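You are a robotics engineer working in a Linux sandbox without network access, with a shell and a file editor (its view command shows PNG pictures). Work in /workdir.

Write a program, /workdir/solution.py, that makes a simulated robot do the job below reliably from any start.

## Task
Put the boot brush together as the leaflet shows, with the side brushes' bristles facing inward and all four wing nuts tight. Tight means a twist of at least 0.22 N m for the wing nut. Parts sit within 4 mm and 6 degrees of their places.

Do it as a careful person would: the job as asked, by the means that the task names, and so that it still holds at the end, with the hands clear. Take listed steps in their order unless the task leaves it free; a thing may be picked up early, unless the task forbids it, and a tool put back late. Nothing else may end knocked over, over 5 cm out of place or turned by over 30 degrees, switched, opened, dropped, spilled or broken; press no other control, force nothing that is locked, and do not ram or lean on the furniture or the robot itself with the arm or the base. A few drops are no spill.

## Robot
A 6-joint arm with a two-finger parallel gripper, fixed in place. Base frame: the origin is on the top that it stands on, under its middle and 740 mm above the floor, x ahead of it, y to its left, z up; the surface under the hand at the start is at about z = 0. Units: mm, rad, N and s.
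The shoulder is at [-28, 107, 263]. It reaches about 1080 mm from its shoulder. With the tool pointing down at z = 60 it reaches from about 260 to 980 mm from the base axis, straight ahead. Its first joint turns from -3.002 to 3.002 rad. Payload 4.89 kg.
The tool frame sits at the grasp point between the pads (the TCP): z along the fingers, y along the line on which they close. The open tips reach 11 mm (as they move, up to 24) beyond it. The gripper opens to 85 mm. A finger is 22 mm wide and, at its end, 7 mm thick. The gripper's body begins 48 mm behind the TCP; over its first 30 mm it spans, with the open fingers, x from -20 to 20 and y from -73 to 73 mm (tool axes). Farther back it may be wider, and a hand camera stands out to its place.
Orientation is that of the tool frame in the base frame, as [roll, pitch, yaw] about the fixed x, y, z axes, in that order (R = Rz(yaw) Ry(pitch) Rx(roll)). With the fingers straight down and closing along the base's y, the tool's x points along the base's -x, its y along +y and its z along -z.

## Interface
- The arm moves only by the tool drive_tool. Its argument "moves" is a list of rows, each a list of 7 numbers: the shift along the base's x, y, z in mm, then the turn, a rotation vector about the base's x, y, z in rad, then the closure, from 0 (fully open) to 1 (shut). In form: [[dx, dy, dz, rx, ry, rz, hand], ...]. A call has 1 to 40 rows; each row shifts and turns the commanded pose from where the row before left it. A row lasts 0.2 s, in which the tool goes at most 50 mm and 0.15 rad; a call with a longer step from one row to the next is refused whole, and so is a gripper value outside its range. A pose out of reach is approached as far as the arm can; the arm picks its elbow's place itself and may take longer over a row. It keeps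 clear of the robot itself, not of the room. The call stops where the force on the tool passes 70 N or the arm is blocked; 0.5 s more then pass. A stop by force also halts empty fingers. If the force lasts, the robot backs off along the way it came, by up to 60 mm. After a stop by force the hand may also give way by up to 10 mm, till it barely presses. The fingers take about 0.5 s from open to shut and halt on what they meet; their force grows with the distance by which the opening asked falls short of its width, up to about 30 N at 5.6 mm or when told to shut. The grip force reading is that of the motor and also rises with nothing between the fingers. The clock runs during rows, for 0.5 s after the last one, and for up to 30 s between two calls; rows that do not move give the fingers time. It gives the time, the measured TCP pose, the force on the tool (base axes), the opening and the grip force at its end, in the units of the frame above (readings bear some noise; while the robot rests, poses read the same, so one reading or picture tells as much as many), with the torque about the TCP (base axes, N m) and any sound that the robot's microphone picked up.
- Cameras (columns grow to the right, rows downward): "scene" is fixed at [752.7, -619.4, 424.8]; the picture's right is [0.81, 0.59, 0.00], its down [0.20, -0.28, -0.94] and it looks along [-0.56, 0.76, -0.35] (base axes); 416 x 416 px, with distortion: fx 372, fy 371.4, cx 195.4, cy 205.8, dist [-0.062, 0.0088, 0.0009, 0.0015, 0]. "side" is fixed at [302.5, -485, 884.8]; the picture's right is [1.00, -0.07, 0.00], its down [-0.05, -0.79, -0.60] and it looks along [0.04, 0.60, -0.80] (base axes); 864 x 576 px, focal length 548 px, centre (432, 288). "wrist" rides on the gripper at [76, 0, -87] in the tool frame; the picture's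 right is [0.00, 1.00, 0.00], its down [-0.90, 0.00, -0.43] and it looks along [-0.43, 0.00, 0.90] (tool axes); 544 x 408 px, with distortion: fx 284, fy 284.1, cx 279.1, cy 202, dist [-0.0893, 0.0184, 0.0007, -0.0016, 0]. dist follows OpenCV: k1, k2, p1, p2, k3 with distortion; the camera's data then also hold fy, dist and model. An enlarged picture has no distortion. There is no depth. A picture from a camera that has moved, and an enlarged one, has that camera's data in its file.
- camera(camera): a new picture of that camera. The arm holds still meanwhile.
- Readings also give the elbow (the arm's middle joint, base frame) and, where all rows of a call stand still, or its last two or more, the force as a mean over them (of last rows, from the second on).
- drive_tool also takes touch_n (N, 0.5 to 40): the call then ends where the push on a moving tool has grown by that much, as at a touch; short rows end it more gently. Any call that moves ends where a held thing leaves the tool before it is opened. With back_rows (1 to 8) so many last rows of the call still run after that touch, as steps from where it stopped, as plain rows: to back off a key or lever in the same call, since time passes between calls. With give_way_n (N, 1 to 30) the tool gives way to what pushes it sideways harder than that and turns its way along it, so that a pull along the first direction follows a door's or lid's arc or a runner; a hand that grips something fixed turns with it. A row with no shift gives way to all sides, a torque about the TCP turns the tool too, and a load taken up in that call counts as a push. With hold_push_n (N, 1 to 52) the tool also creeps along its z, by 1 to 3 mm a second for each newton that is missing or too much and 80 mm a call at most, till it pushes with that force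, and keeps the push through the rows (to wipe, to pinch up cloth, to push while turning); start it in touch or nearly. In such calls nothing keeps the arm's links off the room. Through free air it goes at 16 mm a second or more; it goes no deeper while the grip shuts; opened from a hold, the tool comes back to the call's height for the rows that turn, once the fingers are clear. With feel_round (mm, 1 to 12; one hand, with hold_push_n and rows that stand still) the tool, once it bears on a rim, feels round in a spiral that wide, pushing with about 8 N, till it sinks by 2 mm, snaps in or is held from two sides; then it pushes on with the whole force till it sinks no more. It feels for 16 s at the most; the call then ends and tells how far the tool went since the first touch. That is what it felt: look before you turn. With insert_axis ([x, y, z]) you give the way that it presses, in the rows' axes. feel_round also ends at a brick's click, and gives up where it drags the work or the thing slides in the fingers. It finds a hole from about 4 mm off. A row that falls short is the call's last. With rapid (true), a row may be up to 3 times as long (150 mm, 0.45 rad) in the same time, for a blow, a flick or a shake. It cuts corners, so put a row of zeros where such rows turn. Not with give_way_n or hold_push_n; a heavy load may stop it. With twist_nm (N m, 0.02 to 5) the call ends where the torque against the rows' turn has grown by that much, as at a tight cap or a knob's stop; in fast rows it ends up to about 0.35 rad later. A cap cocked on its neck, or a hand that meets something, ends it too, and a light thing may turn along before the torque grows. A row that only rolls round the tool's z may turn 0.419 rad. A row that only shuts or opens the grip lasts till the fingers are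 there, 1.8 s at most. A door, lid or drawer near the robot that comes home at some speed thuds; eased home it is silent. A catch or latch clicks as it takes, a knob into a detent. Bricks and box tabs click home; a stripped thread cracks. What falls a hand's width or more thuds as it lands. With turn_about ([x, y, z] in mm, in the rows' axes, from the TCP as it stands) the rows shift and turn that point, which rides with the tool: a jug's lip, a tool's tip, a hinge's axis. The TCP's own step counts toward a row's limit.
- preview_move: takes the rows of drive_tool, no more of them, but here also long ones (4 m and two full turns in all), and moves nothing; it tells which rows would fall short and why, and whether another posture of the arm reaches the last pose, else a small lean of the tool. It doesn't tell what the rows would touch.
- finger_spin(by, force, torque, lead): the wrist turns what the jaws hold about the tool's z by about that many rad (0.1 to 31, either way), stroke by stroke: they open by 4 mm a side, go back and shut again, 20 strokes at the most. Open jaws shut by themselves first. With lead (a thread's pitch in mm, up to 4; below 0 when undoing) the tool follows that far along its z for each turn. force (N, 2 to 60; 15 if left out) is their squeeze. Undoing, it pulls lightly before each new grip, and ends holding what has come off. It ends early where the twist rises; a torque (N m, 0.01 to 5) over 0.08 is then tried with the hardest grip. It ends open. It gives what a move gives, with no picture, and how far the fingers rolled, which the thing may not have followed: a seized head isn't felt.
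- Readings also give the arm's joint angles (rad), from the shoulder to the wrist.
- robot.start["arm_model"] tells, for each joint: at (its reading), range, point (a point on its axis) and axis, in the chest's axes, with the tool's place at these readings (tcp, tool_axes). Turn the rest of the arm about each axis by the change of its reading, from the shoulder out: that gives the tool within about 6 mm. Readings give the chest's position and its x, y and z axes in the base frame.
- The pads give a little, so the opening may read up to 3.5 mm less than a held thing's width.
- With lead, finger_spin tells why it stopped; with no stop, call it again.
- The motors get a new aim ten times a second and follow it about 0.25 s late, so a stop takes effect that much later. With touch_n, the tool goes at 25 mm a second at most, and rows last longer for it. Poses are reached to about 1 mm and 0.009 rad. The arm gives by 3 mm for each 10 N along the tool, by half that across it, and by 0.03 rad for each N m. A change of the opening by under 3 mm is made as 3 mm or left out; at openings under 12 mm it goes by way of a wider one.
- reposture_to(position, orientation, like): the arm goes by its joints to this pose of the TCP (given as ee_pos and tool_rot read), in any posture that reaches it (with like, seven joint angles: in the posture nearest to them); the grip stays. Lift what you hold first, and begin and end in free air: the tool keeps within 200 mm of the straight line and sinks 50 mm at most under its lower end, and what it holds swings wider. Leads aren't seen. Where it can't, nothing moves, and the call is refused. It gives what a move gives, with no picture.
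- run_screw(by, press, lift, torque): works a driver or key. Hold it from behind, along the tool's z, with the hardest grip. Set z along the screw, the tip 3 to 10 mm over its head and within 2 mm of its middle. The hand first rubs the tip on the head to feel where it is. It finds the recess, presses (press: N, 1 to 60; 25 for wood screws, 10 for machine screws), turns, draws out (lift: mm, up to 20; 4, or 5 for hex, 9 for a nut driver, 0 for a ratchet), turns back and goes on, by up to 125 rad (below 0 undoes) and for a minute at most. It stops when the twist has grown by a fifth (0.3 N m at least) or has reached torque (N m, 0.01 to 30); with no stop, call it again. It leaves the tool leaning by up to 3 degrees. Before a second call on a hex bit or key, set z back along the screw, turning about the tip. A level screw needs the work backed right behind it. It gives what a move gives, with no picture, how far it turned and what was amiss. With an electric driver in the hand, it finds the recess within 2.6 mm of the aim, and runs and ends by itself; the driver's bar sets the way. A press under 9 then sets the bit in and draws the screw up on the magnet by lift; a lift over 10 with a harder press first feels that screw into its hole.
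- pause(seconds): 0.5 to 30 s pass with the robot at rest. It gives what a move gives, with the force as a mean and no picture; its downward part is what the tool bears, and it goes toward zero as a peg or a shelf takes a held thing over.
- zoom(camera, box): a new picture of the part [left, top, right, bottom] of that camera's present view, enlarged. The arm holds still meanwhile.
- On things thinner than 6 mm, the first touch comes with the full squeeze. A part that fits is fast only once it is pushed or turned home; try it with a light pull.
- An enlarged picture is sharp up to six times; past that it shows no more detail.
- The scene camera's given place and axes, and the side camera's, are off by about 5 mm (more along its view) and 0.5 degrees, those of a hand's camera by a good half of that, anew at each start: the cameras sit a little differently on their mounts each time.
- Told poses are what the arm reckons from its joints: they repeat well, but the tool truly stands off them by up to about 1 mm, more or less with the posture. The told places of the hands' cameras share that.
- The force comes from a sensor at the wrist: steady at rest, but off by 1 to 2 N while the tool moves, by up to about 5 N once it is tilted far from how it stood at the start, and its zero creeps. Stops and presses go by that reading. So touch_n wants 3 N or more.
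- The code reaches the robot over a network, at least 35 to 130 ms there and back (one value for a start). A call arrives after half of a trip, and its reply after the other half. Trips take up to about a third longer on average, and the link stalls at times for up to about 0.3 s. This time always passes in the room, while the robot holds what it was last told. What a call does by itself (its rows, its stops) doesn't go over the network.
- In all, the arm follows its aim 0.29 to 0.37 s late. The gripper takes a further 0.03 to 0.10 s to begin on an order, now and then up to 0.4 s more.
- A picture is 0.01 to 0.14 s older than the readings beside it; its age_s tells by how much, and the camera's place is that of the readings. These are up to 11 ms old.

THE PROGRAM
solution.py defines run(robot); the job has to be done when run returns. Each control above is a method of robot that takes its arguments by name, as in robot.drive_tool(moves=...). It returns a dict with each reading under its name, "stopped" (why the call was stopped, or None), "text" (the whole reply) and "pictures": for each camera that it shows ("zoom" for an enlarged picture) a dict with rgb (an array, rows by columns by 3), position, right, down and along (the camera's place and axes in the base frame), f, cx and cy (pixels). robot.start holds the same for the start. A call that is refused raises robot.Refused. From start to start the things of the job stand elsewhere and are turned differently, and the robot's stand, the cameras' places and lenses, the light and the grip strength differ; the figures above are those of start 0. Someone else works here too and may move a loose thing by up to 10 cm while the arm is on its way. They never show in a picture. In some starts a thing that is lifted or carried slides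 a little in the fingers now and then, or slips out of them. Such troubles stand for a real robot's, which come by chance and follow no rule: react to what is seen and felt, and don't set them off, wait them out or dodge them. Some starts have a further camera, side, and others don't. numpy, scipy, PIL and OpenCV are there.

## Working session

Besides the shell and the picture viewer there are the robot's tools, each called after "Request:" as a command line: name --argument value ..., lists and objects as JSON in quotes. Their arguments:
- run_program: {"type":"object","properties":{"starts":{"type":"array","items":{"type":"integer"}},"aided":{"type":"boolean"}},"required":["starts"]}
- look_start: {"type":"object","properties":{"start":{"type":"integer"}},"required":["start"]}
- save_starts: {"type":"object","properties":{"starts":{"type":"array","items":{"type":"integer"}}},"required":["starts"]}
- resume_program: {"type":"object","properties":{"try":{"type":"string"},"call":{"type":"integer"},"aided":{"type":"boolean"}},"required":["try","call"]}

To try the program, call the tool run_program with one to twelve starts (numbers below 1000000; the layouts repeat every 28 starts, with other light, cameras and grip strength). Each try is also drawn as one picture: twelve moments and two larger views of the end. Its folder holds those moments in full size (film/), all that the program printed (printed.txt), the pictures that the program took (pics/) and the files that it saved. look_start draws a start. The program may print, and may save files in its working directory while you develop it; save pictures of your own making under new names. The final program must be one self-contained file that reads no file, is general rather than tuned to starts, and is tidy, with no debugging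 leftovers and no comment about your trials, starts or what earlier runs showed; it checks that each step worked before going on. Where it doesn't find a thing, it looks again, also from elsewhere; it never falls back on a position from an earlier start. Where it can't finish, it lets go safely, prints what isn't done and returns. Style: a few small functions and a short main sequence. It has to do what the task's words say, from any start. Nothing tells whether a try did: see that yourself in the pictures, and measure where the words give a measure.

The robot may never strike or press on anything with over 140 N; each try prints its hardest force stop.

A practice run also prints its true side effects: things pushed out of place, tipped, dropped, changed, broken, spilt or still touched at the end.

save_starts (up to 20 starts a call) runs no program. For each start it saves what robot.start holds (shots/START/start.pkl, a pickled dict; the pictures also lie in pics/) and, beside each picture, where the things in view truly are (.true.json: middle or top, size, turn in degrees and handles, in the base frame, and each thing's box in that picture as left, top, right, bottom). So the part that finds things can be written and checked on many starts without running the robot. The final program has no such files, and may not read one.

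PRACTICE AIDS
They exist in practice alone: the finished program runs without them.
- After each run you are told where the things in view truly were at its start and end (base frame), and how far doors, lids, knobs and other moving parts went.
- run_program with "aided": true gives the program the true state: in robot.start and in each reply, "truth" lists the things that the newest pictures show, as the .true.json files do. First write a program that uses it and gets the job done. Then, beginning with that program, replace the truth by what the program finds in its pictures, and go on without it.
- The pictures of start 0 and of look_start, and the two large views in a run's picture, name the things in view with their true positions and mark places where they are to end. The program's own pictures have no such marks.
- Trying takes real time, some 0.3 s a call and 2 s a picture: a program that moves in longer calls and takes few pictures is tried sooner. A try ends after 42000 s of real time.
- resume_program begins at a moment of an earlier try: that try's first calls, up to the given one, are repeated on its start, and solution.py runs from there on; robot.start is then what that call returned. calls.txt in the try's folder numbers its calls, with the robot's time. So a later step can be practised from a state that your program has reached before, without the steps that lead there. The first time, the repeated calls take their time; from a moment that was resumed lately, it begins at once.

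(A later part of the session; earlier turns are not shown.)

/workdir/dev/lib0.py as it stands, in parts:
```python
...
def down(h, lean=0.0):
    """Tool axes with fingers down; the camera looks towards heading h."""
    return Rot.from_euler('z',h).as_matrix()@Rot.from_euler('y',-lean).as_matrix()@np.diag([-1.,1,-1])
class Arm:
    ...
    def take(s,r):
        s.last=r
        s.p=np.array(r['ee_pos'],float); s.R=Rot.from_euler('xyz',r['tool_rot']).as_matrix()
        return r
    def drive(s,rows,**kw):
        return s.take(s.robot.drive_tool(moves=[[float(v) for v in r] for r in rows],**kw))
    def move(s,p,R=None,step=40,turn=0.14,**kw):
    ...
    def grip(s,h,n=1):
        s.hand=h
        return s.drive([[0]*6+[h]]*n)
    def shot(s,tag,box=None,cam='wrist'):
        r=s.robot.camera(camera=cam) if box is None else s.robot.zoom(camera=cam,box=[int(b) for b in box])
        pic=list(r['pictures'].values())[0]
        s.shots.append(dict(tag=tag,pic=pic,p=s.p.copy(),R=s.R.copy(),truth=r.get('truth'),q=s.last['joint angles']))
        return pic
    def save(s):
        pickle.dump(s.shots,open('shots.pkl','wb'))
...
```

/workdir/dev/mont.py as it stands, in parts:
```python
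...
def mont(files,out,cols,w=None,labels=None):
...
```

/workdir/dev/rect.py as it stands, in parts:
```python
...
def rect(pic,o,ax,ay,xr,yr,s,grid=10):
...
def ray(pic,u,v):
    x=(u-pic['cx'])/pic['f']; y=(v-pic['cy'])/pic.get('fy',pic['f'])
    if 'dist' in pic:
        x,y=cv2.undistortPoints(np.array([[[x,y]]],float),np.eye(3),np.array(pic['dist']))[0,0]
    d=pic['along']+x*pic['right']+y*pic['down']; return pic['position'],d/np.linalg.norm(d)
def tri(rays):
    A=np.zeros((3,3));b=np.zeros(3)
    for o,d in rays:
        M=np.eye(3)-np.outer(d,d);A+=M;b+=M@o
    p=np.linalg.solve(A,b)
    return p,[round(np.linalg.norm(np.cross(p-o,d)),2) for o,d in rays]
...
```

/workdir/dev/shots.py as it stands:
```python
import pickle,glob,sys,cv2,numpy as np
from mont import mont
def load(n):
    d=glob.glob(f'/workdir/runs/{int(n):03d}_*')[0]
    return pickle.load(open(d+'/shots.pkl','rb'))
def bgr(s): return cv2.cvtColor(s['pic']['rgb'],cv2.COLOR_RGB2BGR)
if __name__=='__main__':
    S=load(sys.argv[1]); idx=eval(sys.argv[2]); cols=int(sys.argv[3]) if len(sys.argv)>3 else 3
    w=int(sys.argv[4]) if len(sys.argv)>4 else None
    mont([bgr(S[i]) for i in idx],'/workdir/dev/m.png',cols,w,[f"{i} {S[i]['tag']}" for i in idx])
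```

View /workdir/dev/m1.png

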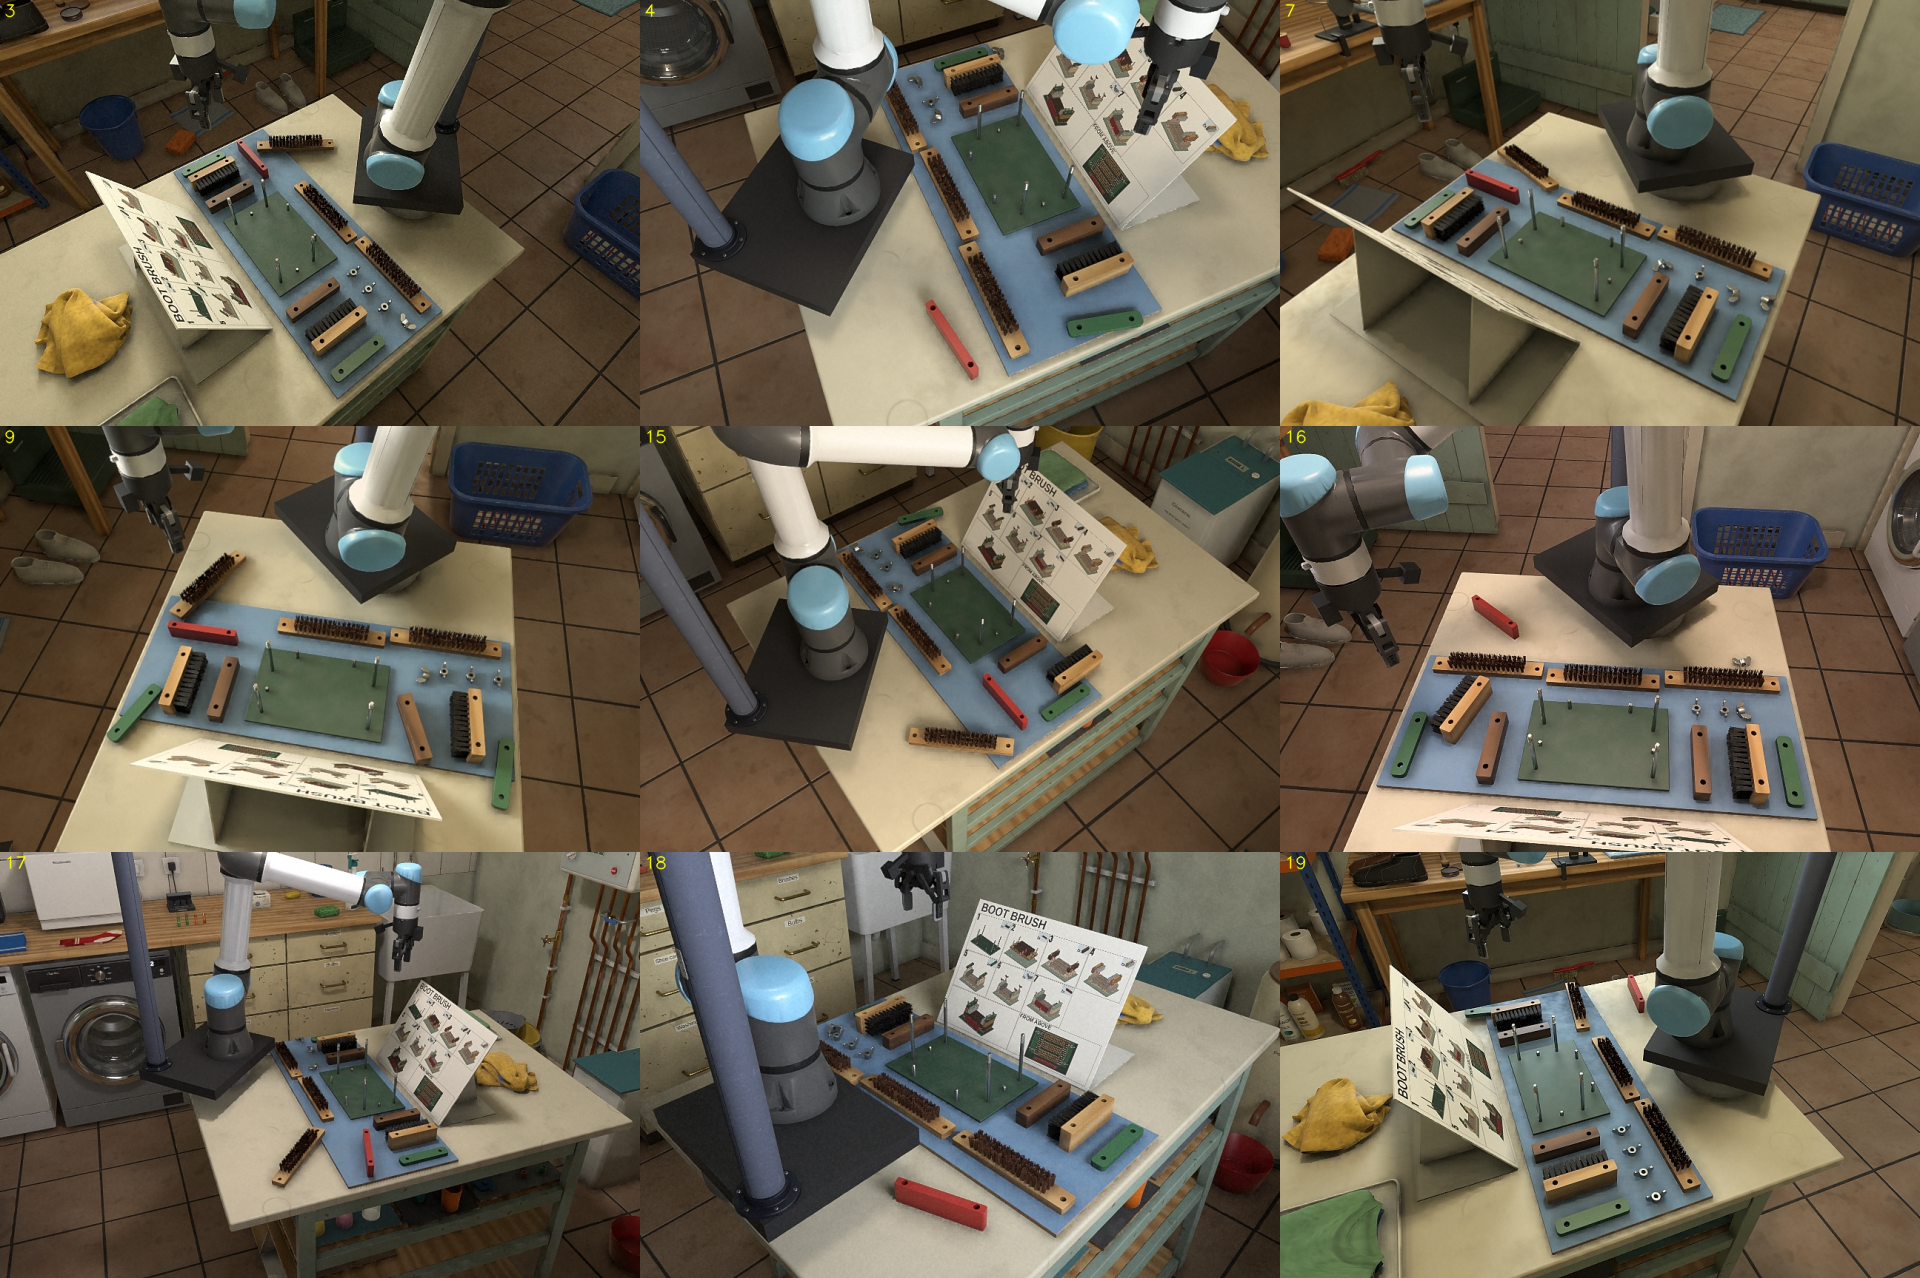

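View /workdir/dev/m2.png

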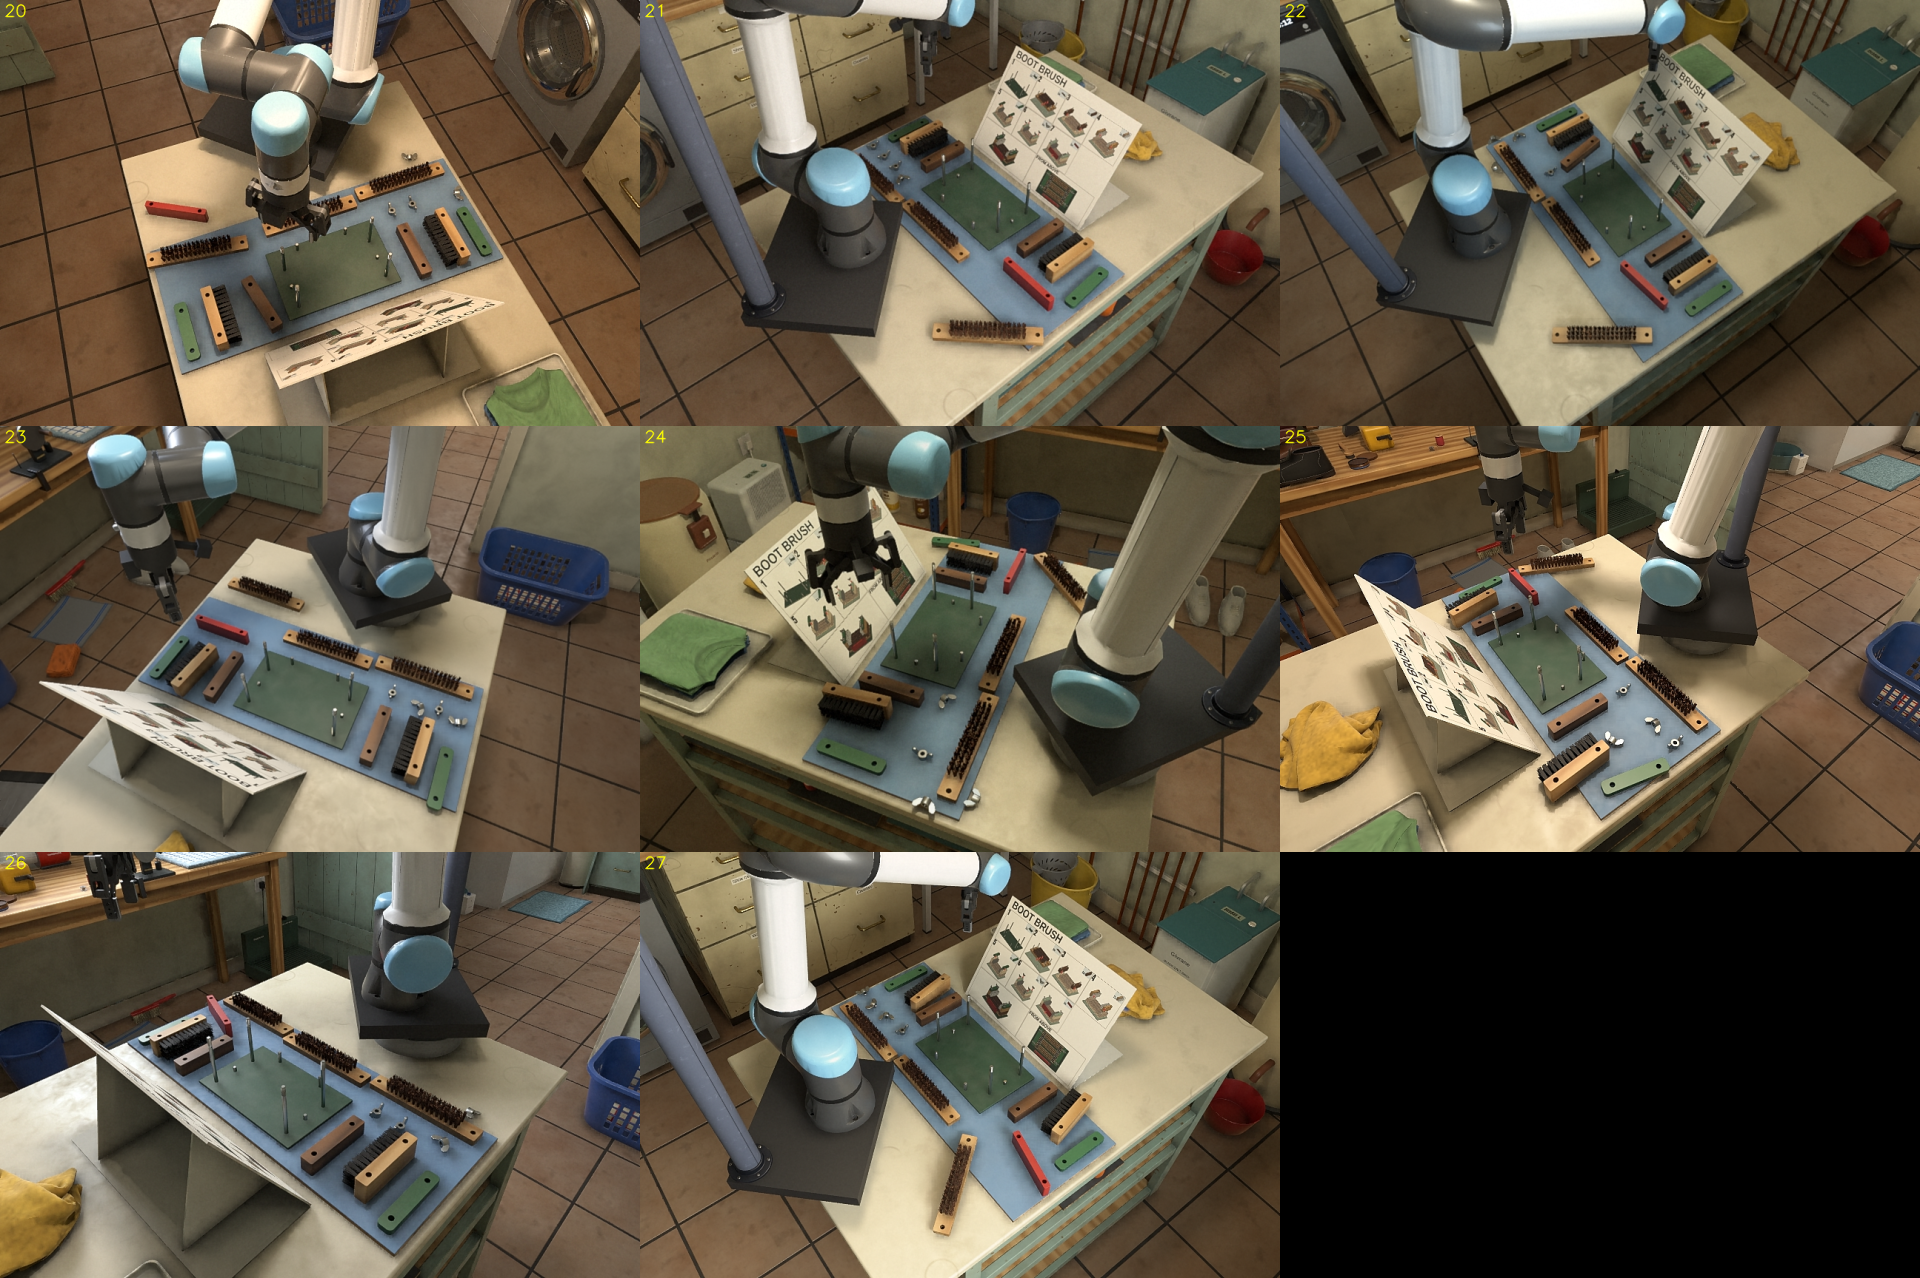

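```bash
cd /workdir/dev; cat > st.py <<'E'
from rect import *
def sp(s,cam='side'): return pickle.load(open(f'/workdir/shots/{s}/start.pkl','rb'))['pictures'][cam]
k=864/640
def R_(s,u,v): return ray(sp(s),(u%640)*k,(v%426)*k)
print('front-left top',tri([R_(4,914,152),R_(9,362,592),R_(16,1634,638),R_(21,899,207),R_(27,893,1064),R_(7,1637,183)]))
print('front-right top',tri([R_(4,833,307),R_(9,275,508),R_(16,1535,562),R_(21,874,327),R_(27,860,1195),R_(7,1600,107)]))
print('back-left top',tri([R_(9,455,541),R_(16,1717,586),R_(7,1752,165)]))
print('front-left bot',tri([R_(9,362,602),R_(16,1634,647),R_(7,1637,192)]))
print('back-right top',tri([R_(4,692,258),R_(21,741,318),R_(27,727,1178)]))
ims=[]
for s in (0,5,17,24):
    ims.append(rect(sp(s),np.array([0,0,9.]),np.array([1.,0,0]),np.array([0,1.,0]),(-200,900),(-500,700),0.6,100))
mont(ims,'m.png',2)
E
python3 st.py; cd ..; cat > dev/e2.py <<'E'
def run(robot):
    a=Arm(robot)
    def prev(p,R):
        r=robot.preview_move(moves=[[*map(float,np.array(p)-a.p),*map(float,Rot.from_matrix(R@a.R.T).as_rotvec()),0]])
        print(p,{k:v for k,v in r.items() if k!='pictures'})
    a.move([350,0,200],down(0))
    prev([197,-70,35],down(np.pi/2))
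    prev([197,-70,35],down(-np.pi/2))
    prev([247,-70,35],down(-np.pi/2))
    prev([224,125,35],down(-np.pi/4))
    for x in (300,280,260,240,220): prev([x,0,60],down(0))
    a.move([330,-70,200],down(np.pi/2))
    print(a.last['text'])
    q=np.array(a.last['joint angles']); q2=q.copy(); q2[5]*=-1; q2[4]-=np.pi; q2[6]+=np.pi*(1 if q2[6]<0 else -1); q2[3]-=.4; q2[1]+=.3
    try:
        r=a.take(robot.reposture_to(position=list(map(float,a.p)),orientation=a.last['tool_rot'],like=list(map(float,q2))))
        print(r['text'])
    except robot.Refused as e: print('refused',e)
    for x in (260,240,220,200,190,180): prev([x,-70,35],down(np.pi/2))
    r=a.move([220,-70,150],down(np.pi/2));print(r['text'])
    a.shot('x')
    r=a.move([200,-70,70],down(np.pi/2),step=10,touch_n=8);print(r['text'])
    a.shot('x');a.shot('side',cam='side');a.shot('scene',cam='scene')
    a.save()
E
cat dev/lib0.py dev/e2.py > solution.py
```

```text
front-left top (array([148.7852137 , 129.6272166 , 100.35378242]), [np.float64(10.65), np.float64(1.6), np.float64(3.9), np.float64(12.63), np.float64(2.98), np.float64(2.96)])
front-right top (array([ 152.37329109, -203.89079843,   97.03988185]), [np.float64(3.93), np.float64(7.24), np.float64(1.27), np.float64(7.73), np.float64(3.96), np.float64(12.32)])
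back-left top (array([-113.72900156,  131.37022652,   98.80724404]), [np.float64(1.62), np.float64(5.48), np.float64(3.98)])
front-left bot (array([155.76047186, 142.46528373,  88.68522121]), [np.float64(1.42), np.float64(0.82), np.float64(0.63)])
back-right top (array([-118.68518652, -210.47784042,   97.32379865]), [np.float64(3.45), np.float64(6.92), np.float64(9.84)])
```

View /workdir/dev/m.png

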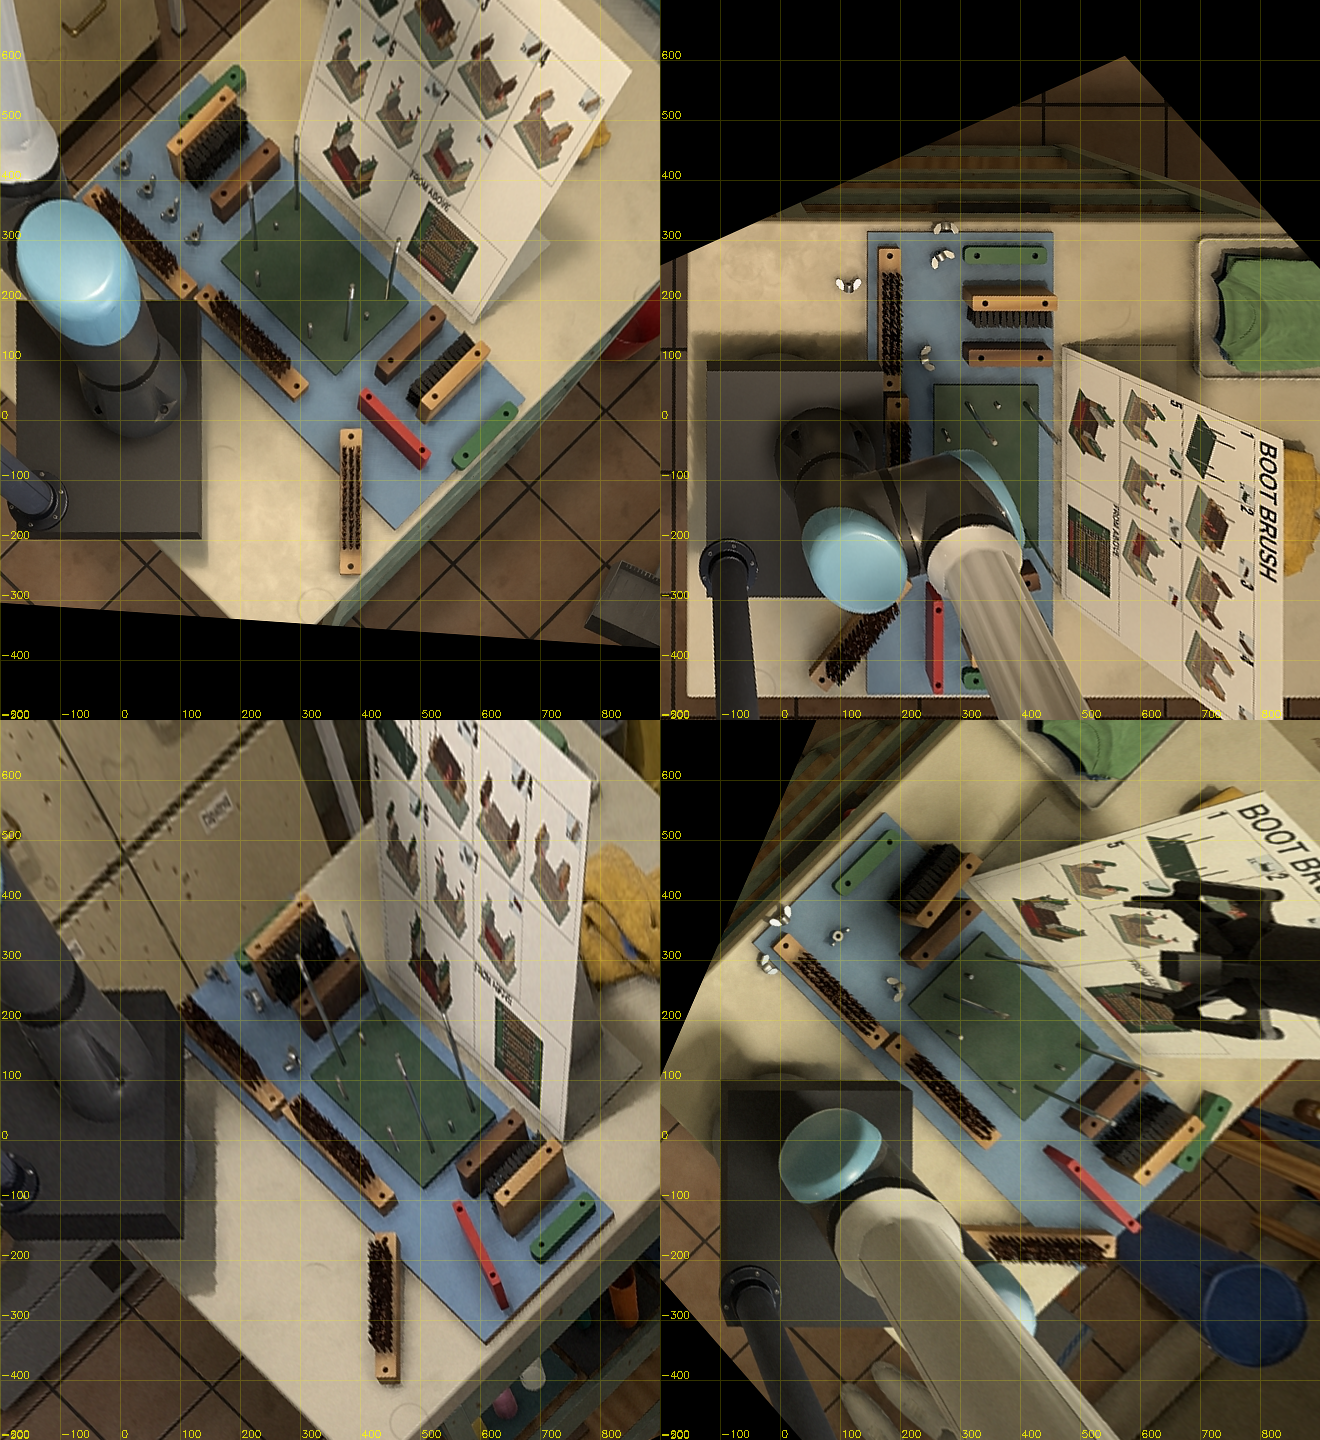

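Request:
run_program --starts '[5]' --aided true

```text
start 5: the program ran to its end; ended at 18 s after 24 calls; force stops 0; side effects: none; picture: runs/005_start5/film.png
truly, at the start (base frame, mm): mud scraper bar middle [255.0, -340.0, 29.0], turned -90.0 degrees; sole brush middle [197.0, -70.0, 28.0], turned -90.0 degrees; sole brush middle [183.0, 175.0, 28.0], turned -90.0 degrees; sole brush middle [136.0, -339.0, 27.0], turned -126.0 degrees; spacer rail middle [375.0, 120.0, 24.0], turned -90.0 degrees; side brush middle [375.0, 200.0, 32.0], turned -90.0 degrees; top bar middle [375.0, 280.0, 15.0], turned -90.0 degrees; spacer rail middle [356.0, -254.0, 24.0], turned 101.0 degrees; side brush middle [375.0, -340.0, 32.0], turned 90.0 degrees; top bar middle [375.0, -420.0, 15.0], turned -90.0 degrees; wing nut middle [269.0, 276.0, 18.0], turned 32.0 degrees; wing nut middle [118.0, 227.0, 9.0], turned -179.0 degrees; wing nut middle [279.0, 323.0, 10.0], turned 2.0 degrees; wing nut middle [245.0, 109.0, 18.0], turned 101.0 degrees
truly, at the end (base frame, mm): mud scraper bar middle [255.0, -340.0, 29.0], turned -90.0 degrees; sole brush middle [197.0, -70.0, 28.0], turned -90.0 degrees; sole brush middle [183.0, 175.0, 28.0], turned -90.0 degrees; sole brush middle [136.0, -339.0, 27.0], turned -126.0 degrees; spacer rail middle [375.0, 120.0, 24.0], turned -90.0 degrees; side brush middle [375.0, 200.0, 32.0], turned -90.0 degrees; top bar middle [375.0, 280.0, 15.0], turned -90.0 degrees; spacer rail middle [356.0, -254.0, 24.0], turned 101.0 degrees; side brush middle [375.0, -340.0, 32.0], turned 90.0 degrees; top bar middle [375.0, -420.0, 15.0], turned -90.0 degrees; wing nut middle [269.0, 276.0, 18.0], turned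 32.0 degrees; wing nut middle [118.0, 227.0, 9.0], turned -179.0 degrees; wing nut middle [279.0, 323.0, 10.0], turned 2.0 degrees; wing nut middle [245.0, 109.0, 18.0], turned 101.0 degrees; blue work board middle [305.0, -70.0, 5.0], turned -90.0 degrees; boot brush plate middle [345.0, -70.0, 67.0], turned -90.0 degrees
ilt': 0, 'foot_top_z': [9.0, 54.0]}, {'name': 'top bar', 'centre': [375.0, 280.0, 15.0], 'size': [28.0, 136.0, 12.0], 'yaw': -90.0, 'tilt': 0, 'foot_top_z': [9.0, 21.0]}, {'name': 'spacer rail', 'centre': [356.0, -254.0, 24.0], 'size': [28.0, 136.0, 30.0], 'yaw': 101.0, 'tilt': 0, 'foot_top_z': [9.0, 39.0]}, {'name': 'side brush', 'centre': [375.0, -340.0, 32.0], 'size': [54.0, 136.0, 45.0], 'yaw': 90.0, 'tilt': 0, 'foot_top_z': [9.0, 54.0]}, {'name': 'top bar', 'centre': [375.0, -420.0, 15.0], 'size': [28.0, 136.0, 12.0], 'yaw': -90.0, 'tilt': 0, 'foot_top_z': [9.0, 21.0]}, {'name': 'wing nut', 'centre': [269.0, 276.0, 18.0], 'size': [42.0, 17.0, 21.0], 'yaw': 32.0, 'tilt': 90, 'foot_top_z': [9.0, 26.0]}, {'name': 'wing nut', 'centre': [118.0, 227.0, 9.0], 'size': [42.0, 17.0, 21.0], 'yaw': -179.0, 'tilt': 90, 'foot_top_z': [0.0, 17.0]}, {'name': 'wing nut', 'centre': [279.0, 323.0, 10.0], 'size': [42.0, 17.0, 21.0], 'yaw': 2.0, 'tilt': 82, 'foot_top_z': [0.0, 20.0]}, {'name': 'wing nut', 'centre': [245.0, 109.0, 18.0], 'size': [42.0, 17.0, 21.0], 'yaw': 101.0, 'tilt': 90, 'foot_top_z': [9.0, 26.0]}, {'name': 'boot brush plate', 'centre': [345.0, -70.0, 67.0], 'size': [270.0, 174.0, 117.0], 'yaw': -90.0, 'tilt': 0, 'foot_top_z': [9.0, 126.0]}, {'name': 'blue work board', 'centre': [305.0, -70.0, 5.0], 'size': [770.0, 310.0, 9.0], 'yaw': -90.0, 'tilt': 0, 'foot_top_z': [0.0, 9.0]}]}
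clock: 16.5
ee_pos: [240.1, -69.6, 158.5]
tool_rot: [3.14, 0.003, -1.575]
wrist_force: [0.4, 0.7, 0.0]
wrist_torque: [-0.09, 0.04, 0.0]
finger_gap: 85.2
grip_force: 0.0
joint angles: [-1.136, -0.065, 0.0, 2.456, -0.754, -1.571, 0.438]
elbow: [55.0, 28.1, 687.1]
out of reach, approached as far as the arm can: row 4 (row 4: the arm would meet the robot's body; short by 22.0 mm and 0.0 rad)
joints allow a turn about the tool's z of: [0.349, 0.0]
chest position: [-0.0, -0.0, 263.0]
chest axes: [[1.0, 0.0, 0.0], [0.0, 1.0, 0.0], [0.0, 0.0, 1.0]]
clock: 17.7
ee_pos: [240.1, -69.6, 158.6]
tool_rot: [3.14, 0.004, -1.567]
wrist_force: [0.4, 0.6, 0.4]
wrist_torque: [-0.08, 0.04, 0.0]
finger_gap: 85.2
grip_force: 0.2
joint angles: [-1.134, -0.063, 0.0, 2.456, -0.754, -1.573, 0.433]
elbow: [55.0, 26.9, 687.0]
out of reach, approached as far as the arm can: row 1 (row 1: the arm would meet the robot's body; short by 10.0 mm and 0.0 rad)
joints allow a turn about the tool's z of: [0.349, 0.0]
chest position: [-0.0, -0.0, 263.0]
chest axes: [[1.0, 0.0, 0.0], [0.0, 1.0, 0.0], [0.0, 0.0, 1.0]]
```

```bash
cd /workdir; sed "s/'truth'.*//" runs/005_start5/printed.txt | cut -c1-700 | head -48
```

```text
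[197, -70, 35] {'stopped': None, 'text': "would fall short: row 1 (row 1: the arm would meet the robot's body; short by 151.0 mm and 1.012 rad; no clear posture reaches the last pose from here)", 'would fall short': "row 1 (row 1: the arm would meet the robot's body; short by 151.0 mm and 1.012 rad; no clear posture reaches the last pose from here)", 
[197, -70, 35] {'stopped': None, 'text': "would fall short: row 1 (row 1: the arm would meet the robot's body; short by 151.0 mm and 1.012 rad; no clear posture reaches the last pose from here)", 'would fall short': "row 1 (row 1: the arm would meet the robot's body; short by 151.0 mm and 1.012 rad; no clear posture reaches the last pose from here)", 
[247, -70, 35] {'stopped': None, 'text': "would fall short: row 1 (row 1: the arm would meet the robot's body; short by 118.0 mm and 0.89 rad; another posture of the arm reaches the last pose)", 'would fall short': "row 1 (row 1: the arm would meet the robot's body; short by 118.0 mm and 0.89 rad; another posture of the arm reaches the last pose)", 
[224, 125, 35] {'stopped': None, 'text': "would fall short: row 1 (row 1: the arm would meet the robot's body; short by 145.0 mm and 0.471 rad; another posture of the arm reaches the last pose)", 'would fall short': "row 1 (row 1: the arm would meet the robot's body; short by 145.0 mm and 0.471 rad; another posture of the arm reaches the last pose)", 
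[300, 0, 60] {'stopped': None, 'text': "would fall short: row 1 (row 1: the arm would meet the robot's body; short by 56.0 mm and 0.0 rad; another posture of the arm reaches the last pose)", 'would fall short': "row 1 (row 1: the arm would meet the robot's body; short by 56.0 mm and 0.0 rad; another posture of the arm reaches the last pose)", 
[280, 0, 60] {'stopped': None, 'text': "would fall short: row 1 (row 1: the arm would meet the robot's body; short by 71.0 mm and 0.0 rad; another posture of the arm reaches the last pose)", 'would fall short': "row 1 (row 1: the arm would meet the robot's body; short by 71.0 mm and 0.0 rad; another posture of the arm reaches the last pose)", 
[260, 0, 60] {'stopped': None, 'text': "would fall short: row 1 (row 1: the arm would meet the robot's body; short by 84.0 mm and 0.0 rad; another posture of the arm reaches the last pose)", 'would fall short': "row 1 (row 1: the arm would meet the robot's body; short by 84.0 mm and 0.0 rad; another posture of the arm reaches the last pose)", 
[240, 0, 60] {'stopped': None, 'text': "would fall short: row 1 (row 1: the arm would meet the robot's body; short by 98.0 mm and 0.0 rad; no clear posture reaches the last pose from here; it does with the tool turned by [-0.192, 0.192, 0.0] rad about the base axes)", 'would fall short': "row 1 (row 1: the arm would meet the robot's body; short by 98.0 mm and 0.0 rad; no clear posture reaches the last pose from here; it does with the tool turned by [-0.192, 0.192, 0.0] rad about the base axes)", 
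[220, 0, 60] {'stopped': None, 'text': "would fall short: row 1 (row 1: the arm would meet the robot's body; short by 112.0 mm and 0.0 rad; no clear posture reaches the last pose from here; it does with the tool turned by [0.0, 0.262, 0.0] rad about the base axes)", 'would fall short': "row 1 (row 1: the arm would meet the robot's body; short by 112.0 mm and 0.0 rad; no clear posture reaches the last pose from here; it does with the tool turned by [0.0, 0.262, 0.0] rad about the base axes)", 
clock: 8.2
ee_pos: [330.4, -70.5, 199.4]
tool_rot: [3.136, 0.005, -1.572]
wrist_force: [0.5, 0.6, 0.3]
wrist_torque: [-0.08, 0.08, -0.01]
finger_gap: 85.2
grip_force: 0.1
joint angles: [-0.756, -0.461, 0.0, 2.573, 2.103, 1.571, -2.325]
elbow: [-72.8, 135.0, 643.9]
joints allow a turn about the tool's z of: [5.236, -0.698]
chest position: [-0.0, -0.0, 263.0]
chest axes: [[1.0, 0.0, 0.0], [0.0, 1.0, 0.0], [0.0, 0.0, 1.0]]
clock: 13.8
ee_pos: [330.1, -70.8, 199.7]
tool_rot: [3.138, 0.003, -1.575]
wrist_force: [0.4, 0.4, 0.0]
wrist_torque: [-0.05, 0.06, 0.0]
finger_gap: 85.2
grip_force: 0.0
joint angles: [-0.757, 0.094, 0.0, 2.152, -0.901, -1.571, 0.819]
elbow: [93.9, -22.9, 686.0]
chest position: [-0.0, -0.0, 263.0]
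chest axes: [[1.0, 0.0, 0.0], [0.0, 1.0, 0.0], [0.0, 0.0, 1.0]]
[260, -70, 35] {'stopped': None, 'text': 'every row is in reach', 'every row is in reach': '', 
[240, -70, 35] {'stopped': None, 'text': 'every row is in reach', 'every row is in reach': '', 
[220, -70, 35] {'stopped': None, 'text': "would fall short: row 1 (row 1: the arm would meet the robot's body; short by 23.0 mm and 0.0 rad; no clear posture reaches the last pose from here; it does with the tool turned by [-0.192, 0.192, 0.0] rad about the base axes)", 'would fall short': "row 1 (row 1: the arm would meet the robot's body; short by 23.0 mm and 0.0 rad; no clear posture reaches the last pose from here; it does with the tool turned by [-0.192, 0.192, 0.0] rad about the base axes)", 
[200, -70, 35] {'stopped': None, 'text': "would fall short: row 1 (row 1: the arm would meet the robot's body; short by 49.0 mm and 0.0 rad; no clear posture reaches the last pose from here; it does with the tool turned by [0.0, 0.524, 0.0] rad about the base axes)", 'would fall short': "row 1 (row 1: the arm would meet the robot's body; short by 49.0 mm and 0.0 rad; no clear posture reaches the last pose from here; it does with the tool turned by [0.0, 0.524, 0.0] rad about the base axes)", 
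[190, -70, 35] {'stopped': None, 'text': "would fall short: row 1 (row 1: the arm would meet the robot's body; short by 60.0 mm and 0.0 rad; no clear posture reaches the last pose from here)", 'would fall short': "row 1 (row 1: the arm would meet the robot's body; short by 60.0 mm and 0.0 rad; no clear posture reaches the last pose from here)", 
[180, -70, 35] {'stopped': None, 'text': "would fall short: row 1 (row 1: the arm would meet the robot's body; short by 71.0 mm and 0.0 rad; no clear posture reaches the last pose from here)", 'would fall short': "row 1 (row 1: the arm would meet the robot's body; short by 71.0 mm and 0.0 rad; no clear posture reaches the last pose from here)", 
clock: 16.5
ee_pos: [240.1, -69.6, 158.5]
tool_rot: [3.14, 0.003, -1.575]
wrist_force: [0.4, 0.7, 0.0]
wrist_torque: [-0.09, 0.04, 0.0]
finger_gap: 85.2
grip_force: 0.0
joint angles: [-1.136, -0.065, 0.0, 2.456, -0.754, -1.571, 0.438]
elbow: [55.0, 28.1, 687.1]
out of reach, approached as far as the arm can: row 4 (row 4: the arm would meet the robot's body; short by 22.0 mm and 0.0 rad)
```

View /workdir/runs/005_start5/film.png

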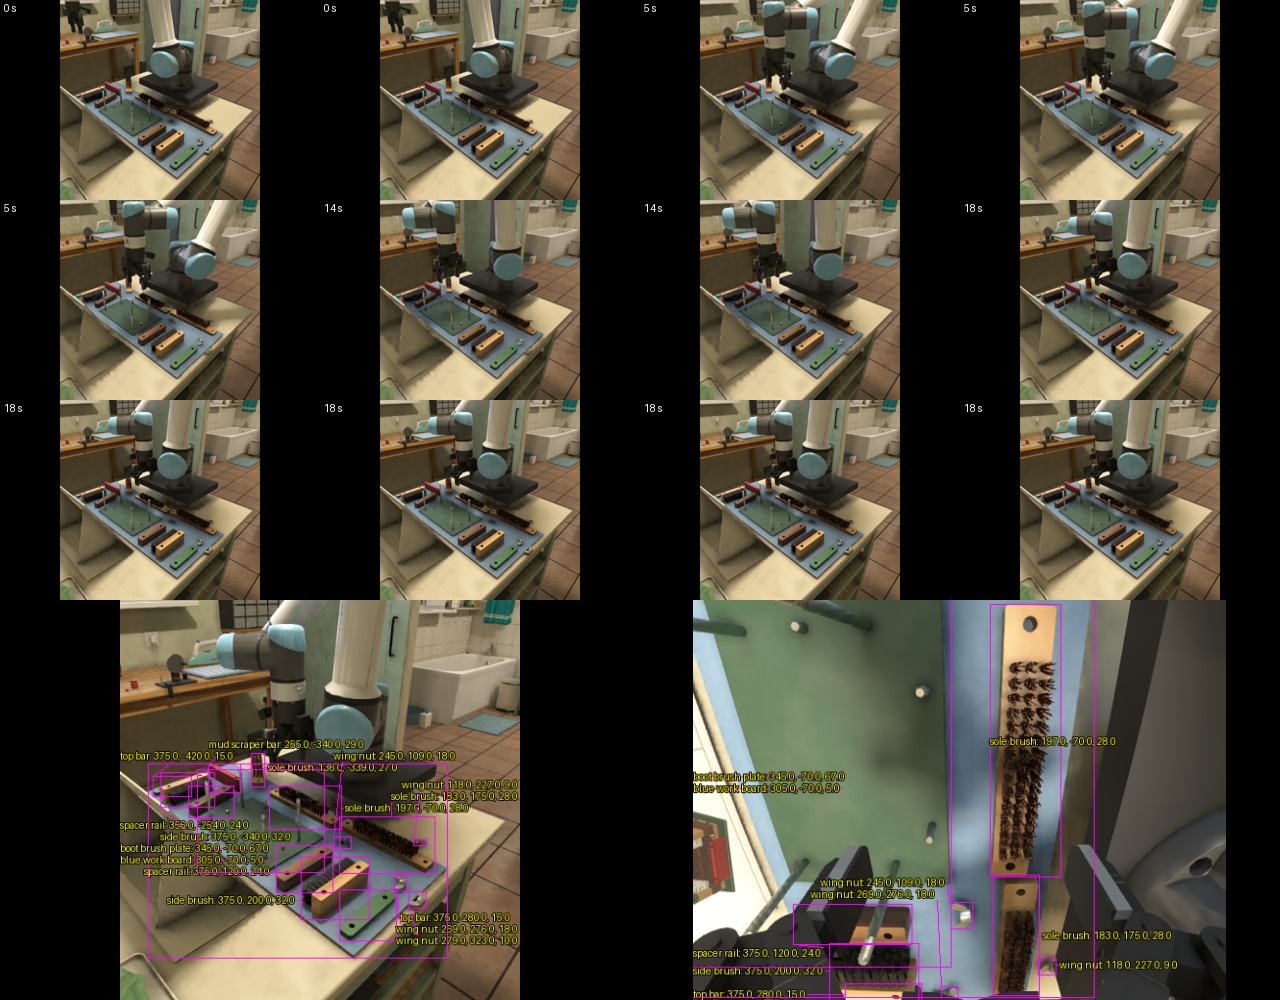

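```bash
cd /workdir; cat >> dev/lib0.py <<'E'
def wrap(a): return (a+np.pi)%(2*np.pi)-np.pi
def ik(p,R,s):
    z=R[:,2]; W=np.asarray(p)-242*z-[60,0,263]
    rho=np.hypot(W[0],W[1])
    if rho<140: return None
    q1=np.arctan2(W[1],W[0])-np.arcsin(134/rho)
    rad=np.array([np.cos(q1),np.sin(q1),0]); L=np.array([-rad[1],rad[0],0])
    a=s*np.cross(L,z); a/=np.linalg.norm(a)
    W2=W+100*a; r,h=W2@rad,W2[2]; d=np.hypot(r,h)
    if not 40<d<815: return None
    q4=np.arccos((d*d-425**2-392**2)/(2*425*392))
    q2=np.arctan2(r,h)-np.arccos((425**2+d*d-392**2)/(2*425*d))
    q5=(q2+q4-np.arctan2(a[2],-a@rad)+1.4)%(2*np.pi)-1.4
    q6=s*np.arccos(z@L); q7=np.arctan2(np.cross(a,R[:,0])@z,a@R[:,0])
    return np.array([q1,q2,0,q4,q5,q6,q7])
def flip(a,p,R,s):
    return a.take(a.robot.reposture_to(position=list(map(float,p)),orientation=list(map(float,Rot.from_matrix(R).as_euler('xyz'))),like=list(map(float,ik(p,R,s)))))
E
cat > dev/e3.py <<'E'
import re
def run(robot):
    a=Arm(robot); rng=np.random.default_rng(0); data=[]
    a.move([400,0,250],down(0))
    print(a.last['joint angles'],ik(a.p,a.R,1).round(3))
    # semantics
    for d in ([.3,0,0],[.3,0,0],[.3,0,0],[.3,0,0],[-.3,0,0],[-.3,0,0],[-.3,0,0],[0,0,0],[0,0,0],[0,1,0],[0,-1,0],[0,0,.5],[0,0,-.5]):
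        p=a.p.copy(); r=a.drive([d+[0,0,0,0]]); print(d,(a.p-p).round(2),r['clock'],r['tool_rot'])
    for w in (.002,.002,.002,-.002,-.002,-.002,.005):
        p=a.p.copy(); R=a.R; r=a.drive([[0,0,0,0,0,w,0]]); print(w,(a.p-p).round(2),Rot.from_matrix(a.R@R.T).as_rotvec().round(4))
    for s in (1,-1):
        if s<0:
            flip(a,[400,0,220],down(0),-1); print(a.last['joint angles'],ik(a.p,a.R,-1).round(3),a.last['clock'])
        for hand in (0,.5):
            a.grip(hand)
            for k in range(110):
                az=rng.uniform(-1.3,1.8); rho=rng.uniform(130,300); z=rng.uniform(20,220)
                h=rng.uniform(-2,2)+az+(np.pi if s<0 else 0)
                lean=rng.normal(0,.25,3)*[1,1,0]*(k%2)
                R=Rot.from_rotvec(lean).as_matrix()@down(h)
                o=np.array([60+420*np.cos(az),420*np.sin(az),z]); p=np.array([60+rho*np.cos(az),rho*np.sin(az),z])
                if k==0: a.move([480,0,200],down(np.pi/2)); a.move([480,0,200],down(np.pi if s<0 else 0))
                rows=[];pp,RR=a.p,a.R
                for P_,R_ in (([o[0]*.5+240+60*np.cos(az/2),o[1]*.5+60*np.sin(az/2),150],down(az/2+(np.pi if s<0 else 0))),(o,R),(p,R)):
                    rows.append([*map(float,np.array(P_)-pp),*map(float,Rot.from_matrix(R_@RR.T).as_rotvec()),hand]); pp,RR=np.array(P_),R_
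                try: t=robot.preview_move(moves=rows)['text']
                except robot.Refused as e: t='refused '+str(e)
                data.append(dict(s=s,hand=hand,o=o,p=p,R=R,t=t))
    pickle.dump(data,open('reach.pkl','wb'))
    for h in (0,.2,.4,.5,.6,.7,.8,.9,1):
        r=a.grip(h); print(h,r['finger_gap'],r['grip_force'],r['clock']); a.shot('g%.1f'%h); a.shot('gz',[170,190,390,355])
    a.save()
E
cat dev/lib0.py dev/e3.py > solution.py
```

```text
(no output)
```

Request:
run_program --starts '[0]'

```text
start 0: the program ran to its end; ended at 112 s after 501 calls; force stops 0; side effects: none; picture: runs/006_start0/film.png
truly, at the start (base frame, mm): mud scraper bar middle [456.0, -25.0, 29.0], turned -45.0 degrees; sole brush middle [224.0, 125.0, 28.0], turned -45.0 degrees; sole brush middle [41.0, 288.0, 28.0], turned -45.0 degrees; sole brush middle [387.0, -139.0, 26.0], turned -90.0 degrees; spacer rail middle [216.0, 385.0, 24.0], turned -45.0 degrees; side brush middle [159.0, 442.0, 32.0], turned -45.0 degrees; top bar middle [160.0, 529.0, 15.0], turned -47.0 degrees; spacer rail middle [484.0, 117.0, 24.0], turned -45.0 degrees; side brush middle [541.0, 60.0, 32.0], turned 135.0 degrees; top bar middle [610.0, -28.0, 15.0], turned -44.0 degrees; wing nut middle [14.0, 417.0, 19.0], turned 45.0 degrees; wing nut middle [53.0, 378.0, 19.0], turned 45.0 degrees; wing nut middle [92.0, 339.0, 19.0], turned 45.0 degrees; wing nut middle [131.0, 300.0, 19.0], turned 45.0 degrees; boot brush leaflet middle [509.0, 380.0, 133.0], turned -44.0 degrees; boot brush plate middle [329.0, 230.0, 67.0], turned -45.0 degrees
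truly, at the end (base frame, mm): mud scraper bar middle [456.0, -25.0, 29.0], turned -45.0 degrees; sole brush middle [224.0, 125.0, 28.0], turned -45.0 degrees; sole brush middle [41.0, 288.0, 28.0], turned -45.0 degrees; sole brush middle [387.0, -139.0, 26.0], turned -90.0 degrees; spacer rail middle [216.0, 385.0, 24.0], turned -45.0 degrees; side brush middle [159.0, 442.0, 32.0], turned -45.0 degrees; top bar middle [160.0, 529.0, 15.0], turned -47.0 degrees; spacer rail middle [484.0, 117.0, 24.0], turned -45.0 degrees; side brush middle [541.0, 60.0, 32.0], turned 135.0 degrees; top bar middle [610.0, -28.0, 15.0], turned -44.0 degrees; wing nut middle [14.0, 417.0, 19.0], turned 45.0 degrees; wing nut middle [53.0, 378.0, 19.0], turned 45.0 degrees; wing nut middle [92.0, 339.0, 19.0], turned 45.0 degrees; wing nut middle [131.0, 300.0, 19.0], turned 45.0 degrees; boot brush plate middle [329.0, 230.0, 67.0], turned -45.0 degrees; blue work board middle [301.0, 201.0, 5.0], turned -45.0 degrees
[-0.407, -0.337, 0.0, 2.361, 2.025, 1.567, -0.405] [-0.407 -0.337  0.     2.362  2.023  1.567 -0.406]
[0.3, 0, 0] [ 0.2 -0.2  0.1] 4.1 [-3.141, 0.0, 3.14]
[0.3, 0, 0] [0. 0. 0.] 5.0 [-3.141, 0.0, 3.14]
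[0.3, 0, 0] [ 0.9  0.7 -0.1] 6.0 [-3.141, 0.0, 3.14]
[0.3, 0, 0] [ 0.7 -0.7 -0.1] 7.0 [-3.141, 0.0, 3.14]
[-0.3, 0, 0] [0. 0. 0.] 7.9 [-3.141, 0.0, 3.14]
[-0.3, 0, 0] [-1.2  0.2  0.1] 8.9 [-3.141, 0.0, 3.14]
[-0.3, 0, 0] [0.1 0.  0. ] 9.8 [-3.141, 0.0, 3.14]
[0, 0, 0] [0. 0. 0.] 10.8 [-3.141, 0.0, 3.14]
[0, 0, 0] [0. 0. 0.] 11.8 [-3.141, 0.0, 3.14]
[0, 1, 0] [-0.7  0.7 -0.1] 12.7 [-3.141, 0.0, 3.14]
[0, -1, 0] [ 0.8 -0.8  0.1] 13.7 [-3.141, 0.0, 3.14]
[0, 0, 0.5] [ 0.   0.  -0.1] 14.6 [-3.141, 0.0, 3.14]
[0, 0, -0.5] [0.  0.  0.1] 15.6 [-3.141, 0.0, 3.14]
0.002 [ 0.   0.  -0.1] [0. 0. 0.]
0.002 [0. 0. 0.] [ 0.     -0.      0.0082]
0.002 [0. 0. 0.] [0. 0. 0.]
-0.002 [0. 0. 0.] [0. 0. 0.]
-0.002 [0. 0. 0.] [0. 0. 0.]
-0.002 [0.  0.1 0. ] [ 0.0012  0.     -0.0082]
0.005 [ 0.1 -0.1  0. ] [-0.0012 -0.      0.0082]
[-0.405, 0.204, 0.0, 1.955, -0.983, -1.573, 2.731] [-0.405  0.203  0.     1.955 -0.983 -1.572  2.732] 63.0
0 85.1 0.1 100.8
0.2 68.3 0.1 102.2
0.4 51.2 0.0 103.6
0.5 42.3 0.1 105.0
0.6 34.4 0.0 106.3
0.7 25.2 0.0 107.5
0.8 17.1 0.0 108.8
0.9 8.7 0.0 110.2
1 0.0 24.3 111.6
```

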